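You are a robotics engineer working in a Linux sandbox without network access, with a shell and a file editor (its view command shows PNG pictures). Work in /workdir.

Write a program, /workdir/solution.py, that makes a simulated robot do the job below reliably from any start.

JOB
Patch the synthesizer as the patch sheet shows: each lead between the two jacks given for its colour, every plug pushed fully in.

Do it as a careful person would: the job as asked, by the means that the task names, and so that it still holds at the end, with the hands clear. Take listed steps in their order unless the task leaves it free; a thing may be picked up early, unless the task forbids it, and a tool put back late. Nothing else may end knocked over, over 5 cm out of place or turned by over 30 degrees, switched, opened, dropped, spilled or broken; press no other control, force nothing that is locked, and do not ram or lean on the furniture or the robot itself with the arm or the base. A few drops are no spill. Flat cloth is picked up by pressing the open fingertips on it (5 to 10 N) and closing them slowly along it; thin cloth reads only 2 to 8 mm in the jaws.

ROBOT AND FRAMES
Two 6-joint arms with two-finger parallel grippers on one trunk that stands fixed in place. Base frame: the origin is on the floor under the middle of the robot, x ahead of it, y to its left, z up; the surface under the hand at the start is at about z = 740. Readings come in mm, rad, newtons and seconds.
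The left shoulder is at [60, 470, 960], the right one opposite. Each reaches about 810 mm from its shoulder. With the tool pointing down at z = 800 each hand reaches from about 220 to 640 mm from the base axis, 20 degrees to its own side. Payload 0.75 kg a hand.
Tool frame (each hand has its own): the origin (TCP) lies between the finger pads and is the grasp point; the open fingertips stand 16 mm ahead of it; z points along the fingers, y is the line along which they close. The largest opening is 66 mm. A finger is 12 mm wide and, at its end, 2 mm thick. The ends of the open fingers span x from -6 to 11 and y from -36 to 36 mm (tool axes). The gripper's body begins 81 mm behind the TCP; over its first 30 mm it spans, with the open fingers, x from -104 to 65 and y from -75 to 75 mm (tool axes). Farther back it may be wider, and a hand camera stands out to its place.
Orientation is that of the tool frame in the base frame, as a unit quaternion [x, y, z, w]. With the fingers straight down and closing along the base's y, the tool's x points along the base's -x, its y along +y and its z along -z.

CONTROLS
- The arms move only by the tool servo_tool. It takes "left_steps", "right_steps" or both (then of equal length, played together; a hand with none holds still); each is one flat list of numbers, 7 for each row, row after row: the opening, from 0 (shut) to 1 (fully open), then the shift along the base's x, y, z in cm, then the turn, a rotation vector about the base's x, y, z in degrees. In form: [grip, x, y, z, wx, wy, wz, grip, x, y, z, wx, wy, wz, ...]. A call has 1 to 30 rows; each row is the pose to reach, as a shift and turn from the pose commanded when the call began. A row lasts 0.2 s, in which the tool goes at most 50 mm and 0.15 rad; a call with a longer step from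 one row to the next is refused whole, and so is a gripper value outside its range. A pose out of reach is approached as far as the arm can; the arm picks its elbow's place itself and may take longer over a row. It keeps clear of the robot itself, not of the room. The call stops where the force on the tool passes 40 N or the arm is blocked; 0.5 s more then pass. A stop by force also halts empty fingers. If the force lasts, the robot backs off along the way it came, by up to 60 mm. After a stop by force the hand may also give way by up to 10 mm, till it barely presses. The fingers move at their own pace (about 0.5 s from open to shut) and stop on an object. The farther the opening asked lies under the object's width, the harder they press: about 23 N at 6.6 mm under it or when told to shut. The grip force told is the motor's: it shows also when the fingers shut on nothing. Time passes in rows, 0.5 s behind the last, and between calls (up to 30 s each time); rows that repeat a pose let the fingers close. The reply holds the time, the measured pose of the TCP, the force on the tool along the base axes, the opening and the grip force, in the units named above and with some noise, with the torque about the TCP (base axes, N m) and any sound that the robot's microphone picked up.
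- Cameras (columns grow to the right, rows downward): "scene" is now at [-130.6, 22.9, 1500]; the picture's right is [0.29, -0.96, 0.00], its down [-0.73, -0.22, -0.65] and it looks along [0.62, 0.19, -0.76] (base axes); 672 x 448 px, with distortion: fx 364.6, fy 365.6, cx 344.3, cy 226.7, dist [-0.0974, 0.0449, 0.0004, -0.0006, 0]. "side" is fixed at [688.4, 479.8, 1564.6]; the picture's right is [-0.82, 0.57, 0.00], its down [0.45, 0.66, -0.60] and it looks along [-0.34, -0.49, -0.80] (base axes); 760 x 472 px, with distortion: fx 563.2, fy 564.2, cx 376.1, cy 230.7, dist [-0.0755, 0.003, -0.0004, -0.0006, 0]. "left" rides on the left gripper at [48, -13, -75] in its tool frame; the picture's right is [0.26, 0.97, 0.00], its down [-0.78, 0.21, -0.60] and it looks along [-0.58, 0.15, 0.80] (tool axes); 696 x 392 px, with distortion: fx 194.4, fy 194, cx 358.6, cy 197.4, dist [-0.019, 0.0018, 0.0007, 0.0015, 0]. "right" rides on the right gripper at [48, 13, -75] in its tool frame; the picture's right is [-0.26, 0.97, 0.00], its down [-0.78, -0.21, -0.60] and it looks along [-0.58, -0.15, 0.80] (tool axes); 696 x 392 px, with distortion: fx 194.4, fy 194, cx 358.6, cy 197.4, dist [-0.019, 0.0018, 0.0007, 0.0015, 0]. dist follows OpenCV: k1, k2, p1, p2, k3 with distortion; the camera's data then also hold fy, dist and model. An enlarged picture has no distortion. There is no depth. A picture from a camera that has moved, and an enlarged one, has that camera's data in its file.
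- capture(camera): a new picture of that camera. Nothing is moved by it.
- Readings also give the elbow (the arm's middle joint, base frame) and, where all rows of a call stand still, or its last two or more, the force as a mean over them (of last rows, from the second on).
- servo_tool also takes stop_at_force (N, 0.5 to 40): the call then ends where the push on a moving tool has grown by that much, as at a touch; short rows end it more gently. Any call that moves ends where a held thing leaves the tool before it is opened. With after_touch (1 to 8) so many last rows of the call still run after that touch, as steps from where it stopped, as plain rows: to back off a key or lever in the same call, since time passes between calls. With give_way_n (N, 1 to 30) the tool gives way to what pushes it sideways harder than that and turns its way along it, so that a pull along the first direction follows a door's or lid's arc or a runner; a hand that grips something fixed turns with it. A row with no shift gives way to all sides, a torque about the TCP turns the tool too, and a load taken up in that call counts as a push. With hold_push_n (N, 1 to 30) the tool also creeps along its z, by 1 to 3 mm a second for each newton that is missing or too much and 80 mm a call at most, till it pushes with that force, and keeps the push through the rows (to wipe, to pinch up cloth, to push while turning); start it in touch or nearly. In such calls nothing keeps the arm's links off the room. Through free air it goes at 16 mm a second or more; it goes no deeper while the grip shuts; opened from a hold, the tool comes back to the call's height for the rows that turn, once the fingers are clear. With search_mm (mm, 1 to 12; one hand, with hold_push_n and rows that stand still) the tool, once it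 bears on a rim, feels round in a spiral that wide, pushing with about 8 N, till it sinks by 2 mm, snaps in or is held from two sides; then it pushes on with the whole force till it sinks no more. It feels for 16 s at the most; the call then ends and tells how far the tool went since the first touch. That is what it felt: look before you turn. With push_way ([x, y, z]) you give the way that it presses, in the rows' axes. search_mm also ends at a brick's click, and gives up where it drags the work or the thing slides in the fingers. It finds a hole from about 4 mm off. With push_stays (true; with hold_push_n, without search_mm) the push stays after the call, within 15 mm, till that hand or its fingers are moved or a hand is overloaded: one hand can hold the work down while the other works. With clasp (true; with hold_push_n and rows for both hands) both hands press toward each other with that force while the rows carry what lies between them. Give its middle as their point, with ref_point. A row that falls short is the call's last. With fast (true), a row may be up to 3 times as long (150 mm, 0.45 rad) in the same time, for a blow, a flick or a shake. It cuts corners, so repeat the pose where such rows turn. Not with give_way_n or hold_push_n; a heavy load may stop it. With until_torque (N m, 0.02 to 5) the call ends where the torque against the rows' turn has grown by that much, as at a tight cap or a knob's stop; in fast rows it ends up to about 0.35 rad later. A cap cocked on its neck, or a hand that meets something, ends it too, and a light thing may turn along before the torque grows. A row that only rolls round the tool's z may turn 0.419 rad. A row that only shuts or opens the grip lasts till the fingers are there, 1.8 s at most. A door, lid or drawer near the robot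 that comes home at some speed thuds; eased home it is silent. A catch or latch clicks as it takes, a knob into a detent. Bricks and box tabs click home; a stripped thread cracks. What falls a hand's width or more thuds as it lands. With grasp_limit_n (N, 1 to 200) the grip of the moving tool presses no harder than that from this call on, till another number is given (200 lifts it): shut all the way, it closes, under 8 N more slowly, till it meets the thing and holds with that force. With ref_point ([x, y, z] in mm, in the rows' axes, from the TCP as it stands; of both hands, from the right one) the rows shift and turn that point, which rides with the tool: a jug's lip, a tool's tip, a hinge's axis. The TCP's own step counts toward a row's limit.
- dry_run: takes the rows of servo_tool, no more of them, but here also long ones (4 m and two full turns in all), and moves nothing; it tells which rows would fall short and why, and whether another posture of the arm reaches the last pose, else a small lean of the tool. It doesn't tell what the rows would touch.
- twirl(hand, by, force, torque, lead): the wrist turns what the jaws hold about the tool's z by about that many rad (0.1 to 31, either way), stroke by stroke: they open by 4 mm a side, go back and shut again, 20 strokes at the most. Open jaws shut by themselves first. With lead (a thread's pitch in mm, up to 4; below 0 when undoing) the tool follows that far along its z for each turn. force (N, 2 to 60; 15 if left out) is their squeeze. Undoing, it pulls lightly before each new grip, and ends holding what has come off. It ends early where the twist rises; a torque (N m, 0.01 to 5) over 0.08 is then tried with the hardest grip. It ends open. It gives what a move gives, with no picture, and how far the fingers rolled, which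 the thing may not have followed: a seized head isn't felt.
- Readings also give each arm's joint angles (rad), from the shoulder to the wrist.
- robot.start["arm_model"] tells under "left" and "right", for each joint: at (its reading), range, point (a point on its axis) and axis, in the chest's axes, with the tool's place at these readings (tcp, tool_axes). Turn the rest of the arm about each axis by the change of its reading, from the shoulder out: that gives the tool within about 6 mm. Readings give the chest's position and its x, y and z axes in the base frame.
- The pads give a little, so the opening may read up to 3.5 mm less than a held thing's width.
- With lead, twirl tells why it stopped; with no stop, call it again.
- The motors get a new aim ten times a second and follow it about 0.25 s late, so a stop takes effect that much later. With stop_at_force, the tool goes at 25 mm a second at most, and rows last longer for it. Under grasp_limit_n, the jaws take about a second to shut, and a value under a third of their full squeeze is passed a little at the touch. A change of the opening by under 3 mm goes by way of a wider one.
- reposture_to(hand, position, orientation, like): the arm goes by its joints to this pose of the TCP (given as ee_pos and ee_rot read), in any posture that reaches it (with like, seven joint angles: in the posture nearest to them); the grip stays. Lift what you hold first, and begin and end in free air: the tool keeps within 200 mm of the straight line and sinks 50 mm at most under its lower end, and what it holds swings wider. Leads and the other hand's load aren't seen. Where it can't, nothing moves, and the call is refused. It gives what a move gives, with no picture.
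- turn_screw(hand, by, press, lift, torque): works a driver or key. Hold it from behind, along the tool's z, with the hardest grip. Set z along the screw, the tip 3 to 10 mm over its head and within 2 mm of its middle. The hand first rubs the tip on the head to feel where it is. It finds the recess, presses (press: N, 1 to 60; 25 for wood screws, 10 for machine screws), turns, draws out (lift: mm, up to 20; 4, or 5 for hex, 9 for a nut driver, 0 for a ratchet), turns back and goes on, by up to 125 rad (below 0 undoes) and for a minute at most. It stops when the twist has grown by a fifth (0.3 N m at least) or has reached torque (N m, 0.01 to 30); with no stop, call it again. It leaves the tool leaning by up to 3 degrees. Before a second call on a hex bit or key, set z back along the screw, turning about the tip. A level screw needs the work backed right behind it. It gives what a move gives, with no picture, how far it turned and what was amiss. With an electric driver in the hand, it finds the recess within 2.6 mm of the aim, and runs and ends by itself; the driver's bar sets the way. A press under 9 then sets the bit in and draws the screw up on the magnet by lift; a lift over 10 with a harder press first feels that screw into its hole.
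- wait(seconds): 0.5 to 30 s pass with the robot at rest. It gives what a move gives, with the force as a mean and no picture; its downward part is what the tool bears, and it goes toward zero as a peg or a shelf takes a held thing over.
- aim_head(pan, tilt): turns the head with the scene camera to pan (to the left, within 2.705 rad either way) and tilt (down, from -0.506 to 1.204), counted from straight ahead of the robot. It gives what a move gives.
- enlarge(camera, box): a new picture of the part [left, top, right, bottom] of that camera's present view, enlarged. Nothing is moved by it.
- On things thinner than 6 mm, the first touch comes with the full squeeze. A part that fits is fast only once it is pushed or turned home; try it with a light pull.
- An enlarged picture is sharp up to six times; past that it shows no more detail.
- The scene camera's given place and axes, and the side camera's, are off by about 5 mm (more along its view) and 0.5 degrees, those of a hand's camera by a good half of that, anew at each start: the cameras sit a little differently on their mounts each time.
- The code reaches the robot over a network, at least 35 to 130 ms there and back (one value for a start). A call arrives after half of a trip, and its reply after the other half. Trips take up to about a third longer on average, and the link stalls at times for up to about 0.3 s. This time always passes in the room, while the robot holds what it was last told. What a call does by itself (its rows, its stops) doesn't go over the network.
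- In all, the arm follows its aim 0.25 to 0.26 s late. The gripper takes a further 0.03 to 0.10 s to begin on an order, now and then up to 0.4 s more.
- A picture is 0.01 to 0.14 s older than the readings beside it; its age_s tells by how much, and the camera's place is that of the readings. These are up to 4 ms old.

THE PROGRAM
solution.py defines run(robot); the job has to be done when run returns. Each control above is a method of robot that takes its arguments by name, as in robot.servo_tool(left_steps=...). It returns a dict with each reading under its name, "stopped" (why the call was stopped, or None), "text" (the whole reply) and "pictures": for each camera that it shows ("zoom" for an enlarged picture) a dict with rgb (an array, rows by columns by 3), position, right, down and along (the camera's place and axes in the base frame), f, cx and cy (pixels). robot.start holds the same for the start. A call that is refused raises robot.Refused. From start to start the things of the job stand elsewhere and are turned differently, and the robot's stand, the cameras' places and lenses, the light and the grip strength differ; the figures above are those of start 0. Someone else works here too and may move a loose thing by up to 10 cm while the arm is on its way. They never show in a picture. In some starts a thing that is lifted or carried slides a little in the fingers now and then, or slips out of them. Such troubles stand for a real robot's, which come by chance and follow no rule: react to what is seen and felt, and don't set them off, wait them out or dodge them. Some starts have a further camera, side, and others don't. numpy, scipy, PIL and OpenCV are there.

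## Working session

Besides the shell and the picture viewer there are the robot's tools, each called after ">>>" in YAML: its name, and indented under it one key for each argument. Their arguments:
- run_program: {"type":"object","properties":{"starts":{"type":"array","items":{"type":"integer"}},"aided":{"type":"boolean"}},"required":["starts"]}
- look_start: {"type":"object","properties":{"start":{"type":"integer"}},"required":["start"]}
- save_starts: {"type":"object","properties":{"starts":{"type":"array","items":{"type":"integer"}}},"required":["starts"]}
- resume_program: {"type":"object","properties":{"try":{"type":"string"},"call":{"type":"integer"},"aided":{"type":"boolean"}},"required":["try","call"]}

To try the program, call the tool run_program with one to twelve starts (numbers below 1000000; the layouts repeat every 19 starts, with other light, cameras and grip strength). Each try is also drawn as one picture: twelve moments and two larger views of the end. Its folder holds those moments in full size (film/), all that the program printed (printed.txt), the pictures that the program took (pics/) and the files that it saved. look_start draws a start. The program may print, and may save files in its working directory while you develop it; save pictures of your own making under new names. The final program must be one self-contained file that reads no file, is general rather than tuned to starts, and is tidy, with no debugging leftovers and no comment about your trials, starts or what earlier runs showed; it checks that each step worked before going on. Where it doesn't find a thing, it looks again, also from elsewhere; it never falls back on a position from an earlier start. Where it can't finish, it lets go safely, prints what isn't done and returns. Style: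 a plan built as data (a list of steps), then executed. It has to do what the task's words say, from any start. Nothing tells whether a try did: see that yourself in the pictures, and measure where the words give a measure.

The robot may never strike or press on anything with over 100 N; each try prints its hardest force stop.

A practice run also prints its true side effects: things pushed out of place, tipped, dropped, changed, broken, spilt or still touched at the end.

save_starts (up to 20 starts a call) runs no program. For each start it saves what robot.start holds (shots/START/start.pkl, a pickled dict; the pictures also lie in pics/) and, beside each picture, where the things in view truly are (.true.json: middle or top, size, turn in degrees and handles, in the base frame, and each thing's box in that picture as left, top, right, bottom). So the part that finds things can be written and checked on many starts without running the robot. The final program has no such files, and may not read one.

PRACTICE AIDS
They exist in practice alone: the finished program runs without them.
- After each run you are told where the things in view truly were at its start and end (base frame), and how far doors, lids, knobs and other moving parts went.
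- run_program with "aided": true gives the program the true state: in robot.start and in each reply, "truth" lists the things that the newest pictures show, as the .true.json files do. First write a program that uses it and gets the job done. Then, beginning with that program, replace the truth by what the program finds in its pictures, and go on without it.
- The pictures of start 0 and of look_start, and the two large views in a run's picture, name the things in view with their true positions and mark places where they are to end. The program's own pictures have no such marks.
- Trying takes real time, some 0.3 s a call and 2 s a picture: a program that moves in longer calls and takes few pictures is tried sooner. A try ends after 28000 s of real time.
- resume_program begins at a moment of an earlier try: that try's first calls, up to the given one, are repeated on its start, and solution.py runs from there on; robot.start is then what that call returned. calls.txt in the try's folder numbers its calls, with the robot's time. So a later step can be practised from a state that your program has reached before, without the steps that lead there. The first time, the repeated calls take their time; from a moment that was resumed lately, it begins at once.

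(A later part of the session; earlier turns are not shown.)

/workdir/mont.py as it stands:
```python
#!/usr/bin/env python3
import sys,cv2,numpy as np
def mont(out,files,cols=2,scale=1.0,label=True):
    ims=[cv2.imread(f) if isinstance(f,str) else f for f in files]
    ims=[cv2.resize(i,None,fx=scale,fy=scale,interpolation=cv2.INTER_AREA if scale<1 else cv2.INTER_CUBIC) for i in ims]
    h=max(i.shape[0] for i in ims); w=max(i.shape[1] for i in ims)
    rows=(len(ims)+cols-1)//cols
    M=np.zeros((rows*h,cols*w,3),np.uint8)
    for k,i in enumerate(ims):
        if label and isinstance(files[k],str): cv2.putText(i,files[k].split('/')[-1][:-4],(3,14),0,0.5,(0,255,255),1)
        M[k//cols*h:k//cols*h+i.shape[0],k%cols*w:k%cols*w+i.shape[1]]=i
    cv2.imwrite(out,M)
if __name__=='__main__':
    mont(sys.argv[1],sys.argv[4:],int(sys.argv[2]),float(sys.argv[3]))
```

```bash
cd /workdir && cat src/40_panel.py src/42_sheet.py src/45_arm.py
```

```text
# ---------------------------------------------------------------- the synthesizer's panel

PRINT_SCALE = 4.0


def panel_grid(scale, half=PANEL_HALF):
    """Points of the panel, one for each pixel of a picture of it."""
    x, y = np.meshgrid(*[(np.arange(round(2 * h * scale)) + 0.5) / scale - h for h in half])
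    return np.stack([x, y, 0 * x], -1)


def drawn_jacks(scale, half):
    """The jacks, and the dark boxes round the outputs."""
    x, y, _ = np.moveaxis(panel_grid(scale, half), -1, 0)
    picture = np.full(x.shape, 185, np.float32)
    for middle in MODULE_X:
        picture[(np.abs(x - middle) < 13) & (np.abs(y + 40) < 16)] = 48
    for jack in JACKS.values():
        gap = np.hypot(x - jack[0], y - jack[1])
        picture[gap < 5.3] = 125
        picture[gap < 2.2] = 20
    return picture


def drawn_panel(scale, half=PANEL_HALF):
    """The panel's main marks and its surroundings, without its lettering."""
    x, y, _ = np.moveaxis(panel_grid(scale, half), -1, 0)
    picture = drawn_jacks(scale, half)
    picture[np.abs(x[..., None] - MODULE_X - 28).min(-1) < 0.5] = 60
    picture[(np.abs(x) > PANEL_HALF[0]) | (y < -PANEL_HALF[1])] = 40
    picture[y > PANEL_HALF[1]] = 100
    return picture


def spot(view, image, draw, half, planes, area_half):
    """Where on any of these planes the image is most like a drawing: (pose, likeness)."""
    scale = 0.5
    pattern = cv2.resize(draw(4 * scale, half), None, fx=0.25, fy=0.25, interpolation=cv2.INTER_AREA)
    pattern = cv2.GaussianBlur(pattern, (0, 0), 1.0)
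    area = panel_grid(scale, area_half)
    best = (planes[0], -1.0)
    for plane in planes:
        flat = cv2.GaussianBlur(sample(image, view.project(plane(area))), (0, 0), 0.8)
        _, likeness, _, (column, row) = cv2.minMaxLoc(cv2.matchTemplate(flat, pattern, cv2.TM_CCOEFF_NORMED))
        if likeness > best[1]:
            best = (Pose(plane.R, plane(area[row, column] + [*(half - 0.5 / scale), 0])), likeness)
    return best


def spot_panel(view):
    """The panel's rough pose in a picture of the table: (pose, likeness)."""
    middle = view.on_level(view.size / 2, PANEL_Z)[0]
    planes = [Pose(rotation(yaw * UP), middle) for yaw in np.radians(np.arange(-150, -29, 1.5))]
    return spot(view, view.grey, drawn_panel, PANEL_HALF + 10, planes, (520, 340))


def panel_matches(view, camera, picture, reach, size, hidden):
    """Points of the panel's picture and the pixels where the view shows them; camera is in the panel's axes."""
    width, height = view.size
    lens = np.array([[view.focal[0], 0, view.centre[0]], [0, view.focal[1], view.centre[1]], [0, 0, 1]])
    to_camera = camera.inv()
    to_pixels = lens @ np.column_stack([to_camera.R[:, :2], to_camera.t])
    step = 1 / PRINT_SCALE
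    from_print = np.array([[step, 0, step / 2 - PANEL_HALF[0]], [0, step, step / 2 - PANEL_HALF[1]], [0, 0, 1]])
    tripled = np.array([[3, 0, 1], [0, 3, 1], [0, 0, 1.0]])
    expected = cv2.warpPerspective(picture, tripled @ to_pixels @ from_print, (3 * width, 3 * height),
                                   borderMode=cv2.BORDER_REPLICATE)
    blur = max(0.7, reach / 16)
    expected = cv2.GaussianBlur(cv2.resize(expected, (width, height), interpolation=cv2.INTER_AREA), (0, 0), blur)
    seen = cv2.GaussianBlur(view.grey, (0, 0), blur)

    columns, rows = np.meshgrid(np.arange(width), np.arange(height))
    on_panel = np.stack([columns, rows, np.ones_like(rows)], -1) @ np.linalg.inv(to_pixels).T
    x, y = np.moveaxis(on_panel[..., :2] / np.maximum(on_panel[..., 2:], 1e-9), -1, 0)
    usable = (np.abs(x) < PANEL_HALF[0] - 2) & (y > 1 - PANEL_HALF[1]) & (y < KNOB_Y - 10)
    if hidden is not None:
        usable &= ~hidden
    roomy = cv2.blur(usable.astype(np.float32), (2 * size + 1,) * 2) > 0.7
    roomy[:size + 2] = roomy[-size - 2:] = roomy[:, :size + 2] = roomy[:, -size - 2:] = False
    corners = cv2.goodFeaturesToTrack(expected, 160, 0.02, size * 0.9, mask=roomy.astype(np.uint8), blockSize=size)

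    points, pixels = [], []
    for c, r in [] if corners is None else corners[:, 0].astype(int):
        patch = np.s_[r - size:r + size + 1, c - size:c + size + 1]
        left, top = max(c - size - reach, 0), max(r - size - reach, 0)
        around = seen[top:r + size + reach + 1, left:c + size + reach + 1]
        mask = None if usable[patch].all() else usable[patch].astype(np.float32)
        likeness = np.nan_to_num(cv2.matchTemplate(around, expected[patch], cv2.TM_CCOEFF_NORMED, mask=mask),
                                 posinf=0, neginf=0)
        _, best, _, (i, j) = cv2.minMaxLoc(likeness)
        if 0.65 < best < 1.01 and 0 < i < likeness.shape[1] - 1 and 0 < j < likeness.shape[0] - 1:
            points.append([x[r, c], y[r, c], 0])
            pixels.append([left + size + i + peak_offset(*likeness[j, i - 1:i + 2]),
                           top + size + j + peak_offset(*likeness[j - 1:j + 2, i])])
    return np.array(points), np.array(pixels)


def track_panel(view, carrier, mount, picture, spread, reaches, hidden=None):
    """Refines the pose, in the panel's axes, of what carries the camera: (pose, marks that agree).

    The view must be free of distortion.
    """
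    x, agree = np.zeros(6), 0
    for reach in reaches:
        points, pixels = panel_matches(view, carrier.nudged(x) @ mount, picture, reach,
                                       20 if reach > 12 else 12, hidden)
        if len(points) < 6:
            return carrier, 0

        def misses(y):
            return (view.pixels((carrier.nudged(y) @ mount).inv()(points)) - pixels).ravel()

        def gaps(y):
            return np.linalg.norm(misses(y).reshape(-1, 2), axis=1)

        if reach > 12:
            x = consensus(misses, x, spread)
        for noise in (reach / 8, max(0.4, reach / 24)):
            x = robust_fit(misses, x, spread, min(noise, 3), 3)[0]
        agree = int((gaps(x) < 1.2).sum())
    track_panel.debug = points, pixels, gaps(x) #DEV
    return carrier.nudged(x), agree


def consensus(misses, start, spread):
    """The parameters, each set fitted to three matches, that most of the matches agree with."""
    r = misses(start).reshape(-1, 2)
    J = np.stack([(misses(start + step).reshape(-1, 2) - r) / 0.01 for step in 0.01 * np.eye(len(start))], -1)
    prior = np.diag(4 / np.square(spread))
    best = (-1.0, start)
    for picks in np.random.default_rng(0).integers(len(r), size=(150, 3)):
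        A = J[picks].reshape(6, -1)
        x = start - np.linalg.solve(A.T @ A + prior, A.T @ r[picks].ravel() + prior @ start)
        x = x - np.linalg.solve(A.T @ A + prior, A.T @ misses(x).reshape(-1, 2)[picks].ravel() + prior @ x)
        support = np.exp(-(misses(x).reshape(-1, 2) ** 2).sum(1) / 32).sum() - 0.2 * np.sum((x / spread) ** 2)
        best = max(best, (support, x), key=lambda found: found[0])
    return best[1]


def level_panel(view, camera):
    """The panel's pose in the base frame, given a fixed camera's pose in the panel's axes."""
    pose = view.pose @ camera.inv()
    return Pose(axes(UP, pose.R[:, 0]), view.on_level(view.project(pose.t), PANEL_Z)[0])
# ---------------------------------------------------------------- the patch sheet

def read_sheet(view):
    """The two jacks that the sheet's diagram marks with each colour, and the diagram's pose."""
    def planes(pixel, yaws, rises):
        lean = rotation([np.pi / 2 - SHEET_LEAN, 0, 0])
        return [Pose(DIAGRAM_SCALE * rotation(yaw * UP) @ lean, view.on_level(pixel, height + rise)[0])
                for yaw in yaws for rise in rises]

    height = TABLE_Z + DIAGRAM_RISE * np.cos(SHEET_LEAN)
    image = view.rgb.min(-1).astype(np.float32)
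    diagram = spot(view, image, drawn_jacks, PANEL_HALF,
                   planes(view.size / 2, np.radians(np.arange(-130, -49, 2)), [0]), (400, 230))[0]
    for _ in range(2):
        yaws = np.arctan2(diagram.R[1, 0], diagram.R[0, 0]) + np.radians(np.arange(-2, 2.1, 1))
        diagram, likeness = spot(view, image, drawn_jacks, PANEL_HALF,
                                 planes(view.project(diagram.t), yaws, np.arange(-24, 25, 6)), PANEL_HALF + [70, 20])

    colours = Colours(view.rgb)
    dot = rings(12, (1.5, 0), (3.0, 0), (4.5, 0))
    patch = {}
    for colour in HUES:
        tint = colours.likeness(colour)
        marks = sorted((sample(tint, view.project(diagram(place + dot))).mean(), jack) for jack, place in JACKS.items())
        print(colour, round(likeness, 2), [(round(float(a), 2), b) for a, b in marks[-3:]]) if getattr(read_sheet, 'debug', 0) else None #DEV
        if marks[-2][0] > max(0.25, 1.2 * marks[-3][0]):
            patch[colour] = (marks[-1][1], marks[-2][1])
    return patch, Pose(diagram.R / DIAGRAM_SCALE, diagram.t)
# ---------------------------------------------------------------- arm kinematics

class Chain:
    """The six moving joints of an arm."""

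    def __init__(self, start, name):
        model = {key: np.array(value, float) for key, value in start["arm_model"][name].items()}
        chest = Pose(np.transpose(start["chest axes"]), start["chest position"])
        self.moving = np.flatnonzero(np.abs(model["axis"]).sum(1) > 0.5)
        self.rest, self.range = model["at"][self.moving], model["range"][self.moving]
        self.points = chest(model["point"][self.moving])
        self.axes = unit(model["axis"][self.moving]) @ chest.R.T
        self.tool = chest @ Pose(axes(model["tool_axes"][2], model["tool_axes"][0]), model["tcp"])
        self.links = np.linalg.norm(self.points[[1, 4]] - self.points[2], axis=1)

    def forward(self, joints):
        """The tool's pose, and a point on each joint's axis with that axis."""
        R, t = np.eye(3), np.zeros(3)
        points, turned = np.empty((6, 3)), np.empty((6, 3))
        for i, angle in enumerate(joints - self.rest):
            points[i], turned[i] = R @ self.points[i] + t, R @ self.axes[i]
            R = R @ rotation(self.axes[i] * angle)
            t = points[i] - R @ self.points[i]
        return Pose(R, t) @ self.tool, points, turned

    def pose(self, joints):
        return self.forward(joints)[0]

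    def miss(self, joints, target):
        """What the tool lacks to a target, a radian counted as 200 mm, and how each joint changes that."""
        pose, points, turned = self.forward(joints)
        miss = np.r_[target.t - pose.t, 200 * rotvec(target.R @ pose.R.T)]
        return miss, np.hstack([np.cross(turned, pose.t - points), 200 * turned]).T

    def arm_angles(self, wrist):
        """The bearing of the wrist from the shoulder, the upper arm's dip and the elbow's bend; None out of reach."""
        reach = wrist - self.points[1]
        span = np.linalg.norm(reach)
        upper, fore = self.links
        if not 100 < span < upper + fore - 3:
            return None
        rise = np.arccos((upper ** 2 + span ** 2 - fore ** 2) / (2 * upper * span))
        bend = np.arccos((span ** 2 - upper ** 2 - fore ** 2) / (2 * upper * fore))
        return np.array([np.arctan2(reach[1], reach[0]) * self.axes[0, 2], -np.arcsin(reach[2] / span) - rise, bend])

    def wrist(self, pose):
        return (pose @ self.tool.inv())(self.points[4])

    def solve(self, target, near=None):
        """The joint angles that reach a pose, the rolls continuing those of near; None out of reach."""
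        angles = self.arm_angles(self.wrist(target))
        if angles is None:
            return None
        joints = np.r_[self.rest[:3] + angles - self.arm_angles(self.points[4]), 0, 0, 0]
        straight, _, turned = self.forward(joints)
        frame = axes(turned[3], turned[4])
        M = frame.T @ target.R @ straight.R.T @ frame
        joints[3:] = (np.arctan2(M[0, 2], -M[1, 2]), np.arccos(np.clip(M[2, 2], -1, 1)),
                      np.arctan2(M[2, 0], M[2, 1]) * np.sign(turned[5] @ turned[3]))
        if near is not None:
            joints -= 2 * np.pi * np.round((joints - near) / (2 * np.pi))
        miss, J = self.miss(joints, target)
        return joints + np.linalg.solve(J.T @ J + 4 * np.eye(6), J.T @ miss)

    def room(self, joints):
        """How far the joints are from their nearest limit."""
        return np.minimum(joints - self.range[:, 0], self.range[:, 1] - joints).min()

    def ease(self, pose):
        """How freely the arm moves at a pose: 1 leaves just enough for corrections, 0 is out of reach."""
        joints = self.solve(pose)
        if joints is None:
            return 0.0
        spare = self.links.sum() - np.linalg.norm(self.wrist(pose) - self.points[1])
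        return max(min(self.room(joints) / 0.15, (joints[4] - 0.1) / 0.12, spare / 22), 0.0)

    def strain(self, joints, point, force):
        """By how much the aims must lead the joints for a point of the tool to push with a force."""
        tool, points, turned = self.forward(joints)
        return np.cross(turned, tool(point) - points) @ force / 1000 / STIFFNESS

    def friction(self, joints):
        """How far each joint sags under its aim, and the band round that within which it sticks (rad)."""
        tool, points, turned = self.forward(joints)
        masses = np.array([0.2 * points[1] + 0.8 * points[2], (points[2] + points[4]) / 2, tool([0, 0, -110])])
        levers = np.cross(turned[:, None], masses - points[:, None])[..., 2]
        load = 0.008 * (levers * (np.arange(6)[:, None] < [2, 3, 6])).sum(1)
        return SAG * load, BAND + BAND_GROWTH * np.abs(load)
```

```bash
cd /workdir && cat src/50_hand.py src/55_bench.py src/60_grasp.py
```

```text
# ---------------------------------------------------------------- the hands

def enlarged(robot, camera, size, middle, zoom):
    """A new picture round a pixel of a camera's view."""
    extent = np.round(size / zoom)
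    corner = np.clip(np.round(np.ravel(middle) - extent / 2), 0, size - extent)
    reply = robot.enlarge(camera=camera, box=[int(n) for n in (*corner, *(corner + extent))])
    return View(reply["pictures"]["zoom"])


def row_count(a, b, pace, turn):
    return int(max(np.linalg.norm(b.t - a.t) / pace, np.linalg.norm(rotvec(b.R @ a.R.T)) / turn)) + 1


def rows_through(targets, pace, turn=0.12):
    """Poses along straight lines through the targets, without the first, at most pace mm and turn rad apart."""
    poses = []
    for a, b in zip(targets, targets[1:]):
        count = row_count(a, b, pace, turn)
        poses += [a.toward(b, (i + 1) / count) for i in range(count)]
    return poses


class Hand:
    """One arm with its gripper and camera. Its poses are those that the motors read.

    A joint sticks until its aim leads it by its friction band, so the hand keeps
    track of where in that band each aim lies, and takes up the slack as it sets off.
    """

    def __init__(self, robot, name):
        self.robot, self.name = robot, name
        self.chain = Chain(robot.start, name)
        self.take(robot.start)
        self.aim, self.slack, self.offset = self.joints, np.zeros(6), np.zeros(6)
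        self.aim_known = False
        self.heard = ""
        self.lens = View(robot.start["pictures"][name])
        self.read_mount = self.pose.inv() @ self.lens.pose
        self.mount, self.mount_seen = fit_mount(self.lens, self.read_mount)
        self.grip = FULL_OPENING
        self.rest = Pose(axes(-UP, [-1, 0, 0]), [300, 420 if name == "left" else -420, TABLE_Z + 260])

    def take(self, reply):
        """Takes in a reply's readings; the finer reading of the tool's place sharpens the joint angles."""
        self.reply = reply
        coarse = self.reading("joint angles")[self.chain.moving]
        read = Pose(Rotation.from_quat(self.reading("ee_rot")).as_matrix(), self.reading("ee_pos"))
        miss, J = self.chain.miss(coarse, read)
        self.joints = coarse + np.linalg.solve(J.T @ J + 100 ** 2 * np.eye(6), J.T @ miss)
        self.pose = self.chain.pose(self.joints)
        self.opening = float(self.reading("grip_width"))
        self.force = self.reading("force")

    def reading(self, what):
        return np.array(self.reply[f"{self.name}_{what}"], float)

    def send(self, aims):
        """Gives the joints these aims, one to a row."""
        command = self.chain.pose(self.aim)
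        poses = rows_through([command, *map(self.chain.pose, aims)], 48, 0.145)
        for part in np.array_split(poses, -(-len(poses) // 30)):
            rows = [[self.grip / FULL_OPENING, *(pose.t - command.t) / 10, *np.degrees(rotvec(pose.R @ command.R.T))]
                    for pose in part]
            self.take(self.robot.servo_tool(**{f"{self.name}_steps": np.ravel(rows).tolist()}))
            self.heard += str(self.reply.get("heard", ""))
            if self.reply["stopped"]:
                self.aim, self.aim_known = self.joints, False
                raise Setback(f"the {self.name} hand stopped: {self.reply['stopped']}")
            command = part[-1]
        self.aim = aims[-1]
        self.robot.aims.append((self.robot.n, self.name, self.aim, self.joints, self.force, self.reading('ft_torque'))) #DEV

    def follow(self, path, strain=None):
        """Goes through joint angles: in free air, or against something with this strain in the joints."""
        start, aims = self.joints, []
        for before, joints in zip([start, *path], path):
            step = joints - before
            self.slack = self.slack + 0.8 * np.minimum(np.abs(step) / 0.002, 1) ** 2 * (np.sign(step) - self.slack)
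            self.offset = self.offset * np.exp(-np.abs(step).max())
            sag, band = self.chain.friction(joints)
            aims.append(joints + sag + band * self.slack + self.offset + (0 if strain is None else strain))
        self.send(aims + aims[-1:])
        if strain is None:
            lead = self.aim - self.joints - sag
            slid = (self.joints - start) * np.sign(step) > 0.1 * band + 0.0005
            self.slack = np.where(slid, np.sign(step), np.clip((lead - self.offset) / band, -1, 1))
            self.offset = np.clip(self.offset + 0.6 * (lead - band * self.slack - self.offset), -0.012, 0.012)

    def joints_at(self, pose, near=None):
        joints = self.chain.solve(pose, near)
        if joints is None or self.chain.room(joints) < 0:
            raise Setback(f"the {self.name} hand can't reach")
        return joints

    def move(self, *targets, pace=4.0, strain=None):
        """Goes in straight lines."""
        path = [self.joints]
        for pose in rows_through([self.pose, *targets], pace):
            path.append(self.joints_at(pose, path[-1]))
        self.follow(path[1:], strain)

    def travel(self, *targets, pace=35.0):
        """Goes by its joints, which is sure to stay within their limits."""
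        path, before = [self.joints], self.pose
        for target in targets:
            joints = self.joints_at(target)
            count = max(row_count(before, target, pace, 0.12), int(np.abs(joints - path[-1]).max() / 0.2))
            path += list(np.linspace(path[-1], joints, count + 1)[1:])
            before = target
        self.follow(path[1:])

    def press(self, target, point, force):
        """Goes to a pose, pushing with a force at a point of the tool."""
        self.move(target, strain=self.chain.strain(self.joints, point, force))

    def set_grip(self, grip):
        self.grip = grip
        self.send([self.aim] * 3)

    def holds_plug(self):
        return abs(self.opening - HELD_OPENING) < HELD_SLACK

    def raised(self, pose, z):
        """The pose at a height, drawn in toward the shoulder as far as the arm needs."""
        pose = pose.shifted(max(z - pose.t[2], 0) * UP)
        inward = unit((self.chain.points[1] - self.chain.wrist(pose)) * [1, 1, 0])
        poses = [pose.shifted(by * inward) for by in range(0, 120, 20)]
        return max(poses, key=lambda pose: min(self.chain.ease(pose), 0.5))

    def park(self):
        """Goes up and aside, out of the scene camera's view."""
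        if np.linalg.norm(self.pose.t - self.rest.t) > 30:
            self.travel(self.raised(self.pose, TABLE_Z + 190), self.rest, pace=45)
        if not self.aim_known:
            like = np.zeros(7)
            like[self.chain.moving] = self.aim = self.joints_at(self.rest)
            self.take(self.robot.reposture_to(hand=self.name, position=self.rest.t.tolist(), like=like.tolist(),
                                              orientation=Rotation.from_matrix(self.rest.R).as_quat().tolist()))
            self.offset, self.aim_known = np.zeros(6), True

    def look(self, point, zoom):
        """An enlarged picture round a point given in the tool's axes."""
        return enlarged(self.robot, self.name, self.lens.size, self.lens.pixels(self.mount.inv()(point)), zoom)


class Sight:
    """What a hand's camera shows of a lead; plugs are given in the tool's axes."""

    def __init__(self, hand, colour, point, zoom):
        self.mount, self.view = hand.mount, hand.look(point, zoom)
        self.colours = Colours(self.view.rgb)
        self.cover = self.colours.cover(colour)
        self.fingers = finger_mask(self.view, hand.mount, hand.opening, 0.4)
        self.hidden = self.fingers | self.colours.leads(but=colour)

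    def fit(self, guess, spread):
        guess = guess.moved(self.mount.inv())
        return fit_plug(self.view, self.cover, guess, guess.middle, spread, self.hidden).moved(self.mount)

    def search(self, guess, doubt):
        """The plug that shows within doubt (mm) of a guess, or None."""
        expected = guess.moved(self.mount.inv())
        plugs = []
        for pixel, way in plug_shapes(self.cover, self.view.focal[0] / expected.middle[2], 3):
            for sense in (1, -1):
                ray, ways = slanted_ways(self.view, pixel, sense * way, (-30, 0, 30))
                middle = ray * np.linalg.norm(expected.middle)
                if np.linalg.norm(middle - expected.middle) < doubt + 10:
                    plugs += [self.fit(Plug(middle + w * BODY / 2, w).moved(self.mount), [doubt / 2, 8, 8, 15, 12])
                              for w in ways if w @ expected.way > 0.3]
        log('   search', [(round(p.misfit, 2), int(angle_between(p.way, guess.way)), int(np.linalg.norm(p.middle - guess.middle))) for p in plugs]) #DEV
        return min((plug for plug in plugs if plug.misfit < 0.7), default=None,
                   key=lambda plug: plug.misfit + angle_between(plug.way, guess.way) / 300
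                   + np.linalg.norm(plug.middle - guess.middle) / (5 * doubt))

    def plug(self, guess):
        """The plug that is expected close to a guess, or None."""
        plug = self.fit(guess, [4, 4, 4, 6, 6])
        if plug.misfit < 0.35:
            return plug
        plugs = [found for found in (plug, self.search(guess, 20)) if found and found.misfit < 0.7]
        return min(plugs, key=lambda found: found.misfit, default=None)
# ---------------------------------------------------------------- the bench, as the cameras show it

Loose = namedtuple("Loose", "plug crowding")


class Eye:
    """A camera that stands still for now."""

    def __init__(self, robot, camera):
        self.robot, self.camera = robot, camera
        self.view = View(robot.capture(camera=camera)["pictures"][camera])

    def look(self, point, width):
        """A picture round a point, about this wide there."""
        zoom = self.view.size[0] / self.view.scale_at(point) / width
        return enlarged(self.robot, self.camera, self.view.size, self.view.project(point), np.clip(zoom, 1.2, 6))


def hand_points(opening):
    """Points on the hand's surface, and how far each lies from the fingertips."""
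    def span(a, b):
        return np.linspace(a, b, int(abs(b - a) / 14) + 2)

    points = []
    for z in np.r_[16:-30:-6, -30:-77:-12]:
        x0, x1, y0, y1 = (np.interp(z, FINGER_SECTIONS[:, 0], column) for column in FINGER_SECTIONS.T[1:])
        points += [(x, side * (y + opening / 2), z) for x, y, side in product(span(x0, x1), (y0, y1), (1, -1))]
    for block in HAND_BLOCKS:
        points += product(*(span(*ends) for ends in block))
    points = np.array(points)
    return points, np.hypot(points[:, 0], points[:, 2] - 16)


HAND_POINTS = {opening: hand_points(opening) for opening in (PICK_OPENING, RELEASE_OPENING)}


def gap_to_posts(points, posts):
    """Each point's distance from the nearest upright block, given as x, y, half its width and depth, and its top."""
    posts = np.array(posts, float)[:, None]
    beyond = np.concatenate([np.abs(points[:, :2] - posts[..., :2]) - posts[..., 2:4],
                             points[:, 2:] - posts[..., 4:]], -1)
    return (np.linalg.norm(np.maximum(beyond, 0), axis=-1) + np.minimum(beyond.max(-1), 0)).min(0)


class Bench:
    """Where the synthesizer, the sheet and the leads are, and which jacks hold a plug."""

    def __init__(self, robot):
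        self.robot = robot
        self.panel = self.picture = self.diagram = self.head = None
        self.overview = self.leads = None
        self.seated = {}

    def turn_head(self, pan):
        self.robot.aim_head(pan=pan, tilt=0.9)
        self.head = Eye(self.robot, "scene")

    def find_panel(self):
        """Finds the panel anew; the first time, it keeps a picture of it to know it by."""
        for pan in (0.0, 0.4, -0.4):
            self.turn_head(pan)
            self.panel, likeness = spot_panel(self.head.look(TABLE_MIDDLE + [0, 500 * pan, 0], 1000))
            if likeness > 0.4 and self.view_panel():
                return
        raise Setback("the synthesizer is not in view")

    def view_panel(self):
        """Updates the panel's pose. Returns a picture whose pose is in the panel's axes, or None if it is gone."""
        view = self.head.look(self.panel.t, 440)
        camera = self.panel.inv() @ view.pose
        picture = drawn_panel(PRINT_SCALE) if self.picture is None else self.picture
        change, agree = track_panel(view, Pose(), camera, picture, np.array([5, 5, 8, 0.5, 0.5, 2]), (12, 4, 3),
                                    Colours(view.rgb).leads(margin=2))
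        log('  panel agree', agree, change.t) #DEV
        if agree < 12:
            return None
        self.panel = level_panel(view, change @ camera)
        view.pose = change @ camera
        if self.picture is None:
            grid = view.project(panel_grid(PRINT_SCALE)).astype(np.float32)
            self.picture = cv2.remap(view.grey, grid, None, cv2.INTER_CUBIC)
        return view

    def read_patch(self):
        patch = {}
        for aside, width in ((0, 700), (-150, 700), (150, 700), (0, 1000)):
            found, diagram = read_sheet(self.head.look(self.panel([aside, 220, 90]), width))
            if len(found) > len(patch):
                patch, self.diagram = found, diagram
            if len(patch) == len(HUES):
                break
        return patch

    def seat_height(self, view, colours, jack):
        """How far the plug in a jack stands out above its seat, or None if it isn't there."""
        colour = self.seated[jack]
        home = Plug(JACKS[jack], -UP)
        hidden = colours.leads(but=colour)
        spine = view.project(home.at(np.linspace(-BODY, -8, 10)))
        if sample((colours.mask(colour) | hidden).astype(np.float32), spine).mean() < 0.6:
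            return None
        to_camera = view.pose.inv()
        plug = fit_plug(view, colours.cover(colour), home.moved(to_camera), to_camera.R[:, 1],
                        [0.02, 0.5, 4, 1, 0.1], hidden).moved(view.pose)
        log('  seat', jack, plug.shoulder - JACKS[jack], round(plug.misfit, 2)) #DEV
        return plug.shoulder[2] if plug.misfit < 0.6 else 0.0

    def level_under(self, view, pixel):
        """The heights of what may carry a thing that shows at a pixel."""
        x, y, _ = self.panel.inv()(view.on_level(pixel, PANEL_Z + PLUG_HALF)[0])
        gap = max(abs(x) - SYNTH_HALF[0], abs(y) - SYNTH_HALF[1])
        return [PANEL_Z] * int(gap < 5) + [TABLE_Z] * int(gap > -15)

    def loose_plugs(self, eye, colour, worst):
        """The plugs of a colour that a camera shows outside the jacks."""
        wide = eye.look(TABLE_MIDDLE, 1150)
        colours = Colours(wide.rgb)
        if eye is self.head:
            self.overview, self.leads = wide, colours.leads().astype(np.float32)
        cover = colours.cover(colour)
        sheets = self.diagram([[-230, 25 - DIAGRAM_RISE, 0], [230, 25 - DIAGRAM_RISE, 0], [230, 100, 0], [-230, 100, 0]])
        cv2.fillConvexPoly(cover, np.clip(wide.project(sheets), -9999, 9999).astype(np.int32), 0)
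        broad = int(24 * wide.scale_at(TABLE_MIDDLE))
        cover[cv2.dilate(cv2.blur(cover, (broad, broad)), np.ones((broad + 3,) * 2)) > 0.85] = 0
        standing = [Plug(self.panel(JACKS[jack]), -UP) for jack in self.seated if self.seated[jack] == colour]

        found, views = [], []
        for pixel, _ in plug_shapes(cover, wide.scale_at(TABLE_MIDDLE), 10):
            place = wide.on_level(pixel, TABLE_Z + 15)[0]
            if (len(found) + len(standing) == 2 or len(views) == 4 or place[0] > self.diagram.t[0] - 60
                    or any(view.inside(view.project(place), 70) for view in views)):
                continue
            view = eye.look(place, 290)
            views.append(view)
            found += self.plugs_in(view, colour, standing + [loose.plug for loose in found], worst)
        return sorted(found, key=lambda loose: loose.plug.misfit)[:2 - len(standing)]

    def plugs_in(self, view, colour, known, worst):
        """The resting plugs of a colour in a close picture, other than the known ones."""
        colours = Colours(view.rgb)
        cover, hidden = colours.cover(colour), colours.leads(but=colour)
        leads = colours.leads(margin=0).astype(np.float32)
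        scale = view.scale_at(view.on_level(view.size / 2, TABLE_Z + 15)[0])
        flanks = np.array(list(product([0], [-16, -13, -10, -7.5, 7.5, 10, 13, 16], range(-22, -6, 2))))
        found = []

        def is_new(pixel):
            return all(np.linalg.norm(view.project(plug.middle) - pixel) > 8 * scale
                       for plug in known + [loose.plug for loose in found])

        for pixel, way in plug_shapes(cover, scale):
            if is_new(pixel) and view.inside(pixel, 20 * scale):
                plug = min((resting_plug(view, cover, hidden, pixel, way, level)
                            for level in self.level_under(view, pixel)), key=lambda plug: plug.misfit)
                log('  cand', plug.at(-11), describe(plug), round(plug.misfit, 2)) if plug.misfit < 0.9 else None #DEV
                if plug.misfit < worst and plug.way[2] < 0.25 and is_new(view.project(plug.middle)):
                    frame = Pose(axes(plug.way, view.pose.t - plug.middle), plug.shoulder)
                    found.append(Loose(plug, sample(leads, view.project(frame(flanks))).mean()))
        return found

    def litter(self, place, radius):
        """The share of the table round a place that leads cover."""
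        points = panel_grid(0.5, (radius, radius)) + [*place[:2], TABLE_Z + 3]
        return sample(self.leads, self.overview.project(points)).mean()

    def clearance(self, pose, opening):
        """How much room the hand has at a pose, beyond what its errors need."""
        points, spans = HAND_POINTS[opening]
        points = pose(points)
        posts = [(0, 0, *SYNTH_HALF, 0)] + [(x, KNOB_Y, 9, 9, 16) for x in MODULE_X]
        posts += [(*JACKS[jack][:2], PLUG_HALF, PLUG_HALF, BODY + TAIL) for jack in self.seated]
        back = max(self.panel.t[0], pose.t[0]) + 40
        gaps = np.min([gap_to_posts(self.panel.inv()(points), posts), gap_to_posts(points, ROBOT_POSTS),
                       points[:, 2] - TABLE_Z - 30 * ((spans > 80) & (np.abs(points[:, 1]) > 350)),
                       (points - [back, 0, TABLE_Z]) @ [-np.cos(SHEET_LEAN), 0, np.sin(SHEET_LEAN)]], axis=0)
        return ((gaps - np.interp(spans, [8, 50, 200], [-2.3, 4, 17])) / (0.2 + spans / 150)).min()
# ---------------------------------------------------------------- choosing grasps and stances

Grasp = namedtuple("Grasp", "cost held side")
Stance = namedtuple("Stance", "cost facing")

ACROSS = np.array([0.0, 1.0, 0.0])
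TOWARD_CAMERA = unit([0.45, 0.0, -0.89])
HOVER = np.array([-10.0, 0.0, 24.0])
GRIP_POINT, GRIP_ALONG = np.array([1.0, 0.0, 11.8]), 15.0

# A held plug's tilt from the tool's x toward its z, in degrees. At the first ones the hand can
# plug it in while its camera sees the jack; the others only serve to lay it down elsewhere.
PLUGGING_TILTS = (35, 30, 40, 45)
MOVING_TILTS = (35, 25, 15, 5, -5, -15, 55, 180, 195, 210)


def held_plug(tilt):
    """A plug in the tool's axes, as deep between the fingertips as a table under it allows."""
    way = np.array([np.cos(np.radians(tilt)), 0, np.sin(np.radians(tilt))])
    up = np.sign(way[0]) * np.array([way[2], 0, -way[0]])
    depth = min((corner - GRIP_POINT) @ up for corner in FINGER_EDGES[2]) + PLUG_HALF
    return Plug(GRIP_POINT + depth * up + GRIP_ALONG * way, way)


def tilt_of(held):
    return np.degrees(np.arctan2(held.way[2], held.way[0]))


def grasp_pose(held, side, plug, back=0.0):
    """The tool's pose with a plug where it is to be held, closing along side; or so far back from there."""
    R = axes(plug.way, side) @ axes(held.way, ACROSS).T
    return Pose(R, plug.middle + R @ (back * TOWARD_CAMERA - held.middle))


def level_side(held, plug):
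    return np.sign(held.way[0]) * unit(np.cross(plug.way - [1e-3, 0, 0], UP))


def awkwardness(hand, bench, poses, opening):
    """A cost for going to the last of these poses through the others; infinite where the hand can't."""
    ease = np.inf
    for pose in poses[::-1]:
        ease = min(ease, hand.chain.ease(pose))
        if ease < 0.7:
            return np.inf
    clearance = min(bench.clearance(pose, opening) for pose in poses)
    return 3 / ease ** 2 + max(10 - clearance, 0) ** 2 / 25 if clearance > 0 else np.inf


def best_grasp(hand, bench, plug, tilts, rolls=None):
    """The easiest grasp of a plug, or None."""
    flat = plug.way[2] > -0.3
    best = Grasp(np.inf, None, None)
    for tilt, roll in product(tilts, rolls or ((0, -10, 10) if flat else sorted(range(-165, 181, 15), key=abs))):
        held = held_plug(tilt)
        side = rotation(np.radians(roll) * plug.way) @ level_side(held, plug)
        poses = [grasp_pose(held, side, plug, back) for back in (60, 0)]
        cost = min(abs(tilt - 35) / 7, 4 + abs(tilt - 35) / 50) + (side[2] / (0.12 if flat else 0.5)) ** 2
        if cost < best.cost and poses[0].R[2, 2] < -0.3:
            cost += awkwardness(hand, bench, poses, PICK_OPENING)
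            best = min(best, Grasp(cost, held, side), key=lambda grasp: grasp.cost)
    return best if best.held else None


def upright(held, tip):
    """The tool's pose, facing along x, with its plug pointing down and the plug's tip at a place."""
    R = axes(-UP, [1, 0, 0]) @ axes(held.way, UP).T
    return Pose(R, tip - R @ held.tip)


def jack_axes(jack, facing):
    return Pose(rotation(facing * UP), JACKS[jack])


def best_stance(hand, bench, held, jack):
    """The easiest way to face a jack with a held plug, as an angle in the panel's axes; or None."""
    if not 22 < tilt_of(held) < 54:
        return None
    stances = []
    for aside in range(-70, 71, 5):
        frame = bench.panel @ jack_axes(jack, np.radians(90 + aside))
        poses = [frame @ upright(held, tip) for tip in (HOVER, -PIN * UP)]
        cost = (aside / 35) ** 2 + awkwardness(hand, bench, poses, RELEASE_OPENING)
        stances.append(Stance(cost, np.radians(90 + aside)))
    return min(stances) if min(stances).cost < np.inf else None


def best_resting_place(hand, bench, held, takers, anchor):
    """The pose in which to lay a held plug down so that one of the takers can grasp it for plugging, or None.

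    anchor is where the lead's other end is plugged in, if it is.
    """
    best = (np.inf, None)
    for x, y, angle in product(range(260, 421, 40), range(-300, 301, 50), np.radians(range(0, 360, 45))):
        plug = Plug([x, y, TABLE_Z + PLUG_HALF], heading(angle))
        cost = 40 * bench.litter(plug.middle, 35) + 15 * bench.litter(plug.at(-110), 60)
        if anchor is None:
            cost += max(bench.panel.inv()(plug.at(np.array([0, -200])))[:, 1].max() + 140, 0) / 15
        else:
            away = (plug.shoulder - anchor) * [1, 1, 0]
            plug = Plug(plug.shoulder + 6 * UP, plug.way - 0.8 * UP)
            cost += ((np.linalg.norm(away) - 125) / 20) ** 2 + (angle_between(away, heading(angle)) / 20) ** 2
        if cost < min(best[0], 15):
            pose = grasp_pose(held, level_side(held, plug), plug).shifted(3 * UP)
            cost += awkwardness(hand, bench, [pose.shifted(80 * UP), pose], PICK_OPENING)
            if cost < best[0]:
                grasps = [best_grasp(taker, bench, plug, [35], [0] if anchor is None else [0, -30, 30]) for taker in takers]
                cost += 2 * min((grasp.cost for grasp in grasps if grasp), default=np.inf)
                best = min(best, (cost, pose), key=lambda place: place[0])
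    return best[1]
```

```bash
cd /workdir && cat src/65_pick.py src/70_insert.py src/80_job.py dev/wrap.py dev/u.py
```

```text
# ---------------------------------------------------------------- picking a plug up

def pick(hand, bench, colour, plug, grasp, tilts):
    """Grasps a plug under the hand camera's eye and lifts it. Returns it in the tool's axes."""
    hover = grasp_pose(grasp.held, grasp.side, plug, 60)
    hand.grip = LOOK_OPENING
    hand.travel(hand.raised(hover, hover.t[2] + 90), hover)
    guess = plug.moved(hand.pose.inv())
    seen = Sight(hand, colour, guess.middle, 2.2).search(guess, 30)
    if seen is None:
        raise Setback(f"the {colour} plug is not where it was")
    found = seen.moved(hand.pose)
    log(' found', found.at(-11), describe(found), round(found.misfit, 2), truth(colour)) #DEV

    if angle_between(found.way, plug.way) > 8:
        way = found.way * [1, 1, found.way[2] < -0.2]
        rise = max(PLUG_HALF, -(PIN + BODY / 2) * way[2]) - max(PLUG_HALF, -(PIN + BODY / 2) * plug.way[2])
        turned = Plug(plug.middle + rise * UP + way * BODY / 2, way)
        grasp = best_grasp(hand, bench, turned, tilts) or best_grasp(hand, bench, turned, MOVING_TILTS)
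        if grasp is None:
            raise Setback(f"the {hand.name} hand has no room at the {colour} plug")
        log(' regrasp', round(tilt_of(grasp.held)), grasp.side, round(grasp.cost, 1)) #DEV
        hand.travel(grasp_pose(grasp.held, grasp.side, found, 45), pace=15)

    hand.grip = PICK_OPENING
    for back, limits in ((20, [5, 3.0, 6]), (0, [2.0, 3.0, 2.8])):
        for _ in range(4):
            hand.move(*([grasp_pose(grasp.held, grasp.side, found, 13)] if back == 0 and _ == 0 else []),
                      grasp_pose(grasp.held, grasp.side, found, back), pace=4 + back / 4)
            guess = found.moved(hand.pose.inv())
            seen = Sight(hand, colour, guess.middle, 3).plug(guess)
            if seen is None:
                raise Setback(f"the {colour} plug went out of sight")
            found = seen.moved(hand.pose)
            miss = (seen.middle + back * TOWARD_CAMERA - grasp.held.middle) @ axes(grasp.held.way, ACROSS)
            aside, deep, along = np.abs(miss)
            log(' back', back, 'miss', miss, 'tilt', round(tilt_of(seen), 1), round(np.degrees(seen.way[1]), 1), 'fit', round(seen.misfit, 2), 'F', hand.force) #DEV
            touching = back == 0 and hand.force[2] > 7
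            if np.all(np.array([along, aside, deep * (not touching)]) < limits) and angle_between(seen.way, grasp.held.way) < 9:
                break
    if hand.force[2] > 10:
        hand.move(hand.pose.shifted(0.5 * UP), strain=0)

    hand.set_grip(0)
    log(' closed', hand.opening, hand.force) #DEV
    if not hand.holds_plug():
        raise Setback(f"the fingers did not close on the {colour} plug alone")
    hand.move(hand.pose.shifted(12 * UP), hand.raised(hand.pose, hand.pose.t[2] + 50), pace=10)
    return check_held(hand, colour, Plug(seen.shoulder * [1, 0, 1], seen.way * [1, 0, 1]))


def check_held(hand, colour, held, sight=None):
    """The held plug as the hand's camera shows it now."""
    if not hand.holds_plug():
        raise Setback(f"the {colour} plug slipped out of the fingers")
    seen = (sight or Sight(hand, colour, held.middle, 3)).plug(held)
    if seen is None:
        raise Setback(f"the {colour} plug does not show between the fingers")
    log(' held', seen.at(-GRIP_ALONG) - GRIP_POINT, 'tip', seen.tip, 'tilt', round(tilt_of(seen), 1), round(np.degrees(seen.way[1]), 1), 'fit', round(seen.misfit, 2), 'w', hand.opening) #DEV
    return seen
# ---------------------------------------------------------------- plugging in

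class Insertion:
    """Brings a held plug into a jack. Places are in the jack's axes: x the way the hand faces, z up."""

    def __init__(self, hand, bench, colour, jack, held, facing):
        self.hand, self.bench, self.colour, self.jack, self.held = hand, bench, colour, jack, held
        self.on_panel = jack_axes(jack, facing)
        self.frame = bench.panel @ self.on_panel

    def pose(self, tip):
        return self.frame @ upright(self.held, np.array(tip, float))

    def tip(self):
        return self.frame.inv()(self.hand.pose(self.held.tip))

    def sight(self, reaches):
        """Sees the plug and the panel in one picture, which ties the jack to the arm's readings."""
        hand = self.hand
        sight = Sight(hand, self.colour, self.held.at(0), 2)
        self.held = check_held(hand, self.colour, self.held, sight)
        tool, agree = track_panel(sight.view, self.on_panel @ self.frame.inv() @ hand.pose, hand.mount,
                                  self.bench.picture, np.array([8, 8, 8, 4, 4, 4.0]), reaches,
                                  sight.fingers | sight.colours.leads(margin=2))
        before = self.tip() #DEV
        if agree < 12:
            log(' agree', agree) #DEV
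            return False
        self.frame = hand.pose @ tool.inv() @ self.on_panel
        log(' agree', agree, 'tip', before, '->', self.tip(), truth(self.colour)) #DEV
        return True

    def line_up(self):
        for aside in (0, 12, -12):
            if aside:
                self.hand.move(self.pose(HOVER + [0, aside, 8]))
            if self.sight((64, 20, 6, 3)):
                break
        else:
            raise Setback("the hand's camera does not find the panel")
        for _ in range(3):
            if not 20 < tilt_of(self.held) < 56:
                raise Setback(f"the {self.colour} plug turned in the fingers")
            self.hand.move(self.pose([0, 0, 7]))
            if self.sight((20, 6, 3)) and np.linalg.norm(self.tip() - 7 * UP) < 4:
                return
        raise Setback(f"the {self.colour} plug does not come to rest over its jack")

    def feel(self):
        """Lowers the tip and, if it meets the panel, slides it about till it drops in. Returns whether it did."""
        hand, down = self.hand, -self.frame.R[:, 2]
        for height in (4.0, 2.5, 1.5):
            hand.move(self.pose([0, 0, height]))
            log('  lower', self.tip(), hand.force) #DEV
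        lead = -0.5 * self.tip()[:2]
        hand.press(self.pose([*lead, -2.0]), self.held.tip, 0.5 * down)
        log('  touch', self.tip(), hand.force) #DEV
        corners = np.array([[0, 0], [-2.4, 0], [3.2, 0], [3.2, 1.3], [-3.2, 1.3], [-3.2, -1.3], [3.2, -1.3]])
        places = [corners[0]] + [place for a, b in zip(corners, corners[1:])
                                 for place in np.linspace(a, b, int(np.linalg.norm(b - a) / 0.8 + 0.5), endpoint=False)]
        for aimed, place in zip([corners[0], *places], places):
            tip = self.tip()
            if tip[2] < -3.2:
                return True
            lead = np.clip(lead + 0.6 * (aimed - tip[:2]), -4, 4)
            hand.press(self.pose([*(place + lead), tip[2] - 1]), self.held.tip, 2.0 * down)
            log('  feel', place, self.tip(), hand.force) #DEV
        return False

    def push(self):
        """Pushes harder and harder till the plug snaps home. Returns whether it did."""
        hand, down = self.hand, -self.frame.R[:, 2]
        hand.heard, middle = "", self.tip()[:2]
        for force in (2, 7, 11, 15, 19, 23, 27):
            hand.press(self.pose([*middle, np.clip(self.tip()[2] - 2, -PIN - 1, -8)]), self.held.tip, force * down)
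            log('  push', force, self.tip(), hand.force, hand.heard) #DEV
            if "snap" in hand.heard:
                break
        home = "snap" in hand.heard or self.tip()[2] < 1 - PIN
        if home:
            hand.press(self.pose([*middle, self.tip()[2] - 1]), self.held.tip, 10 * down)
            log('  seat', self.tip(), hand.force, hand.heard) #DEV
        hand.press(hand.pose, self.held.tip, down)
        log('  relax', self.tip(), hand.force, hand.heard) #DEV
        return home

    def run(self):
        for _ in range(3):
            self.line_up()
            if self.feel():
                if not self.push():
                    raise Setback(f"the {self.colour} plug does not go home")
                return
            self.hand.move(self.pose([0, 0, 10]), self.pose(HOVER))
        raise Setback(f"the {self.colour} plug does not find its jack")
# ---------------------------------------------------------------- the job

Choice = namedtuple("Choice", "cost hand plug grasp jack")
Step = namedtuple("Step", "colour jacks ends")


class Patcher:
    def __init__(self, robot):
        self.robot = robot
        self.hands = [Hand(robot, name) for name in ("left", "right")]
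        self.bench = Bench(robot)

    def let_go(self, hand):
        """Opens the fingers a little and draws them off whatever they are at."""
        if hand.grip < RELEASE_OPENING:
            hand.set_grip(RELEASE_OPENING)
        if np.linalg.norm(hand.pose.t - hand.rest.t) > 30:
            away = hand.pose.shifted(-45 * hand.pose.R[:, 2])
            hand.move(hand.raised(away, away.t[2]), pace=10)
        hand.park()

    def review(self):
        """Looks at the panel and forgets the plugs that are not in their jacks."""
        bench = self.bench
        view = bench.view_panel()
        if view is None:
            bench.find_panel()
            view = bench.view_panel()
        colours = Colours(view.rgb)
        for jack in list(bench.seated):
            if bench.seat_height(view, colours, jack) is None:
                log('GONE', jack) #DEV
                del bench.seated[jack]

    def choose(self, step, plugs):
        """The best plug, hand and jack to go on with; without a jack if the plug must first be laid elsewhere."""
        bench = self.bench
        jacks = [jack for jack in step.jacks if jack not in bench.seated]
        stances = {(hand, jack): best_stance(hand, bench, held_plug(35), jack) for hand, jack in product(self.hands, jacks)}
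        log(' stances', {(h.name, j): (round(s.cost, 1), round(np.degrees(s.facing) - 90)) for (h, j), s in stances.items() if s}) #DEV
        choices = []
        for hand, (plug, crowding) in product(self.hands, plugs):
            grasp = best_grasp(hand, bench, plug, PLUGGING_TILTS)
            choices += [Choice(30 * crowding + grasp.cost + stances[hand, jack].cost, hand, plug, grasp, jack)
                        for jack in jacks if grasp and stances[hand, jack]]
            grasp = best_grasp(hand, bench, plug, MOVING_TILTS)
            if grasp:
                choices.append(Choice(30 * crowding + grasp.cost + 15, hand, plug, grasp, None))
        if not choices:
            raise Setback(f"no {step.colour} plug can be grasped")
        takers = [hand for hand in self.hands if any(stances[hand, jack] for jack in jacks)]
        return min(choices, key=lambda choice: choice.cost), takers

    def hoisted(self, hand):
        """The pose, in front of the synthesizer, at which a lead hangs free from the hand."""
        x = np.clip(hand.pose.t[0], 290, self.bench.panel.t[0] - 140)
        return hand.raised(Pose(hand.pose.R, [x, *hand.pose.t[1:]]), TABLE_Z + 310)

    def lay_down(self, hand, held, takers, anchor):
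        pose = best_resting_place(hand, self.bench, held, takers, anchor)
        if pose is None:
            raise Setback("there is no place to lay the plug")
        log(' lay down', pose(held.middle), describe(held.moved(pose))) #DEV
        way = pose.R @ held.way
        path = [hand.raised(pose, TABLE_Z + 90)]
        if anchor is None:
            path = [self.hoisted(hand), hand.raised(pose.shifted(-150 * way), TABLE_Z + 300), *path]
        hand.travel(*path, pace=20)
        hand.move(pose, pace=10)

    def plug_in(self, step):
        bench = self.bench
        plugs = bench.loose_plugs(bench.head, step.colour, 0.65)
        log(' truth', truth(step.colour)) #DEV
        (_, hand, plug, grasp, jack), takers = self.choose(step, plugs)
        log(' choice', hand.name, plug.at(-11), describe(plug), 'tilt', round(tilt_of(grasp.held)), grasp.side, round(grasp.cost, 1), jack, [round(float(p.crowding), 2) for p in plugs]) #DEV
        anchor = next((bench.panel(JACKS[jack]) for jack in step.jacks if jack in bench.seated), None)
        held = pick(hand, bench, step.colour, plug, grasp, PLUGGING_TILTS if jack else MOVING_TILTS)
        stance = jack and best_stance(hand, bench, held, jack)
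        if not stance:
            self.lay_down(hand, held, takers, anchor)
            return
        insertion = Insertion(hand, bench, step.colour, jack, held, stance.facing)
        hover, near = insertion.pose(HOVER), insertion.pose(HOVER + [-35, 0, 15])
        if anchor is None:
            between = np.mean([JACKS[jack][0] for jack in step.jacks])
            landing = bench.panel([np.clip(between, JACKS[jack][0] - 50, JACKS[jack][0] + 50), -170, 0])
            over = hand.raised(Pose(hover.R, landing), TABLE_Z + 300)
            path = [self.hoisted(hand), over, over, over, over.shifted(-70 * UP)]
        else:
            path = [hand.raised(hand.pose.toward(near, 0.3), near.t[2])]
        hand.travel(*path, near, hover, pace=20)
        insertion.run()
        bench.seated[jack] = step.colour

    def done(self, step):
        return sum(jack in self.bench.seated for jack in step.jacks) >= step.ends

    def carry_out(self, step):
        for _ in range(4):
            if self.done(step):
                return
            log('STEP', step) #DEV
            try:
                self.plug_in(step)
            except Setback as setback:
                log('SETBACK', setback, truth(step.colour)) #DEV
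                snapshot(self) #DEV
            for hand in self.hands:
                self.let_go(hand)
            self.review()


def make_plan(patch):
    """The steps in order: leads by their outputs from left to right, so that no plug bars the way to a later jack."""
    order = sorted(patch, key=lambda colour: min(JACKS[jack][0] for jack in patch[colour]))
    return [Step(colour, patch[colour], ends) for colour in order for ends in (1, 2)]


def run(robot):
    patcher = Patcher(robot)
    for hand in patcher.hands:
        hand.park()
    patcher.bench.find_panel()
    plan = make_plan(patcher.bench.read_patch())
    for step in plan:
        patcher.carry_out(step)
    print([step for step in plan if not patcher.done(step)])
import pickle, time as _time, traceback
np.set_printoptions(precision=1,suppress=True,linewidth=200,legacy='1.25') if np.__version__>='2' else np.set_printoptions(precision=1,suppress=True,linewidth=200)
_out=open('out.txt','w'); _R=[]
def log(*a): print(_R[0].n,*a,file=_out,flush=True)
class Logged:
    def __init__(s,r): s.r=r; s.start=r.start; s.n=0; s.log=[]; s.truth={}; s.aims=[]
    def __getattr__(s,name):
        f=getattr(s.r,name)
        if name=='Refused': return f
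        def g(**k):
            s.n+=1; r=f(**k)
            for c,p in r['pictures'].items():
                cv2.imwrite(f'c{s.n:03d}.jpg',p['rgb'][...,::-1],[cv2.IMWRITE_JPEG_QUALITY,90])
            for c in HUES:
                ts=[t for t in r.get('truth') or [] if t['name']==c+' plug']
                if ts and r['pictures']: s.truth[c]=ts
            s.log.append((s.n,name,k,{a:b for a,b in r.items() if a!='pictures'}))
            extra=[l for l in r['text'].split('\n') if not l.startswith(('left_','right_','time','chest','head','left joints','right joints','taken','stops so far')) and 'times; it has' not in l]
            if extra: log('   ',name,extra)
            return r
        return g
    def save(s): pickle.dump(s.log,open('log.pkl','wb')); pickle.dump(s.aims,open('aims.pkl','wb'))
def truth(c): return ' '.join(f"T{np.array(t['centre']).astype(int)}h{(t['yaw']+270)%360-180:.0f}d{90-t['tilt']}" for t in _R[0].truth.get(c,[]))
def describe(p): return f"h{np.degrees(np.arctan2(p.way[1],p.way[0])):.0f}d{-np.degrees(np.arcsin(p.way[2])):.0f}"
def snapshot(p):
    r=_R[0]
    if 'side' in r.start['pictures']:
        v=View(r.start['pictures']['side']); enlarged(r,'side',v.size,v.project(p.bench.panel([0,-80,0])),1.8)
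    else: p.bench.head.look(p.bench.panel([0,-80,0]),700)
_run=run
def run(robot):
    robot=Logged(robot); _R.append(robot); t=_time.time()
    try: _run(robot)
    except Exception: log(traceback.format_exc()); raise
    finally: log('END real',round(_time.time()-t),'cpu',round(_time.process_time())); robot.save()
import json,cv2,numpy as np,glob,pickle,sys
sys.path.insert(0,'/workdir'); sys.path.insert(0,'/workdir/dev')
from mont import mont
np.set_printoptions(precision=2,suppress=True,linewidth=160)
def load(f):
    f=f.replace('.png','').replace('.json','')
    p=json.load(open(f+'.json'))
    for k in ('position','right','down','along','dist'):
        if k in p: p[k]=np.array(p[k],float)
    p['rgb']=cv2.imread(f+'.png')[...,::-1].copy(); return p
def save(f,rgb): cv2.imwrite('/workdir/v/'+f+'.png',np.ascontiguousarray(rgb[...,::-1]) if rgb.ndim==3 else rgb)
def draw_plug(im,view,frame,col=(255,255,255),k=1):
    import lib
    for part in lib.PLUG_PARTS[:2]:
        c=cv2.convexHull(((view.pixels(frame(part))+0.5)*k-0.5).astype(np.float32))
        cv2.polylines(im,[np.round(c*16).astype(np.int32)],True,col,1,cv2.LINE_AA,4)
def run_pics(R):
    """call number -> (picture file, reply)"""
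    fs=sorted(glob.glob(R+'/pics/*zoom*.png'),key=lambda f:int(f.split('/')[-1].split('_')[0])); log=pickle.load(open(R+'/log.pkl','rb'))
    last={}
    for l in log: last={**last,**l[3]}; l[3].update(last)
    return {l[0]:(f,l[3],l[2]) for l,f in zip([l for l in log if l[1]=='enlarge'],fs)}
```

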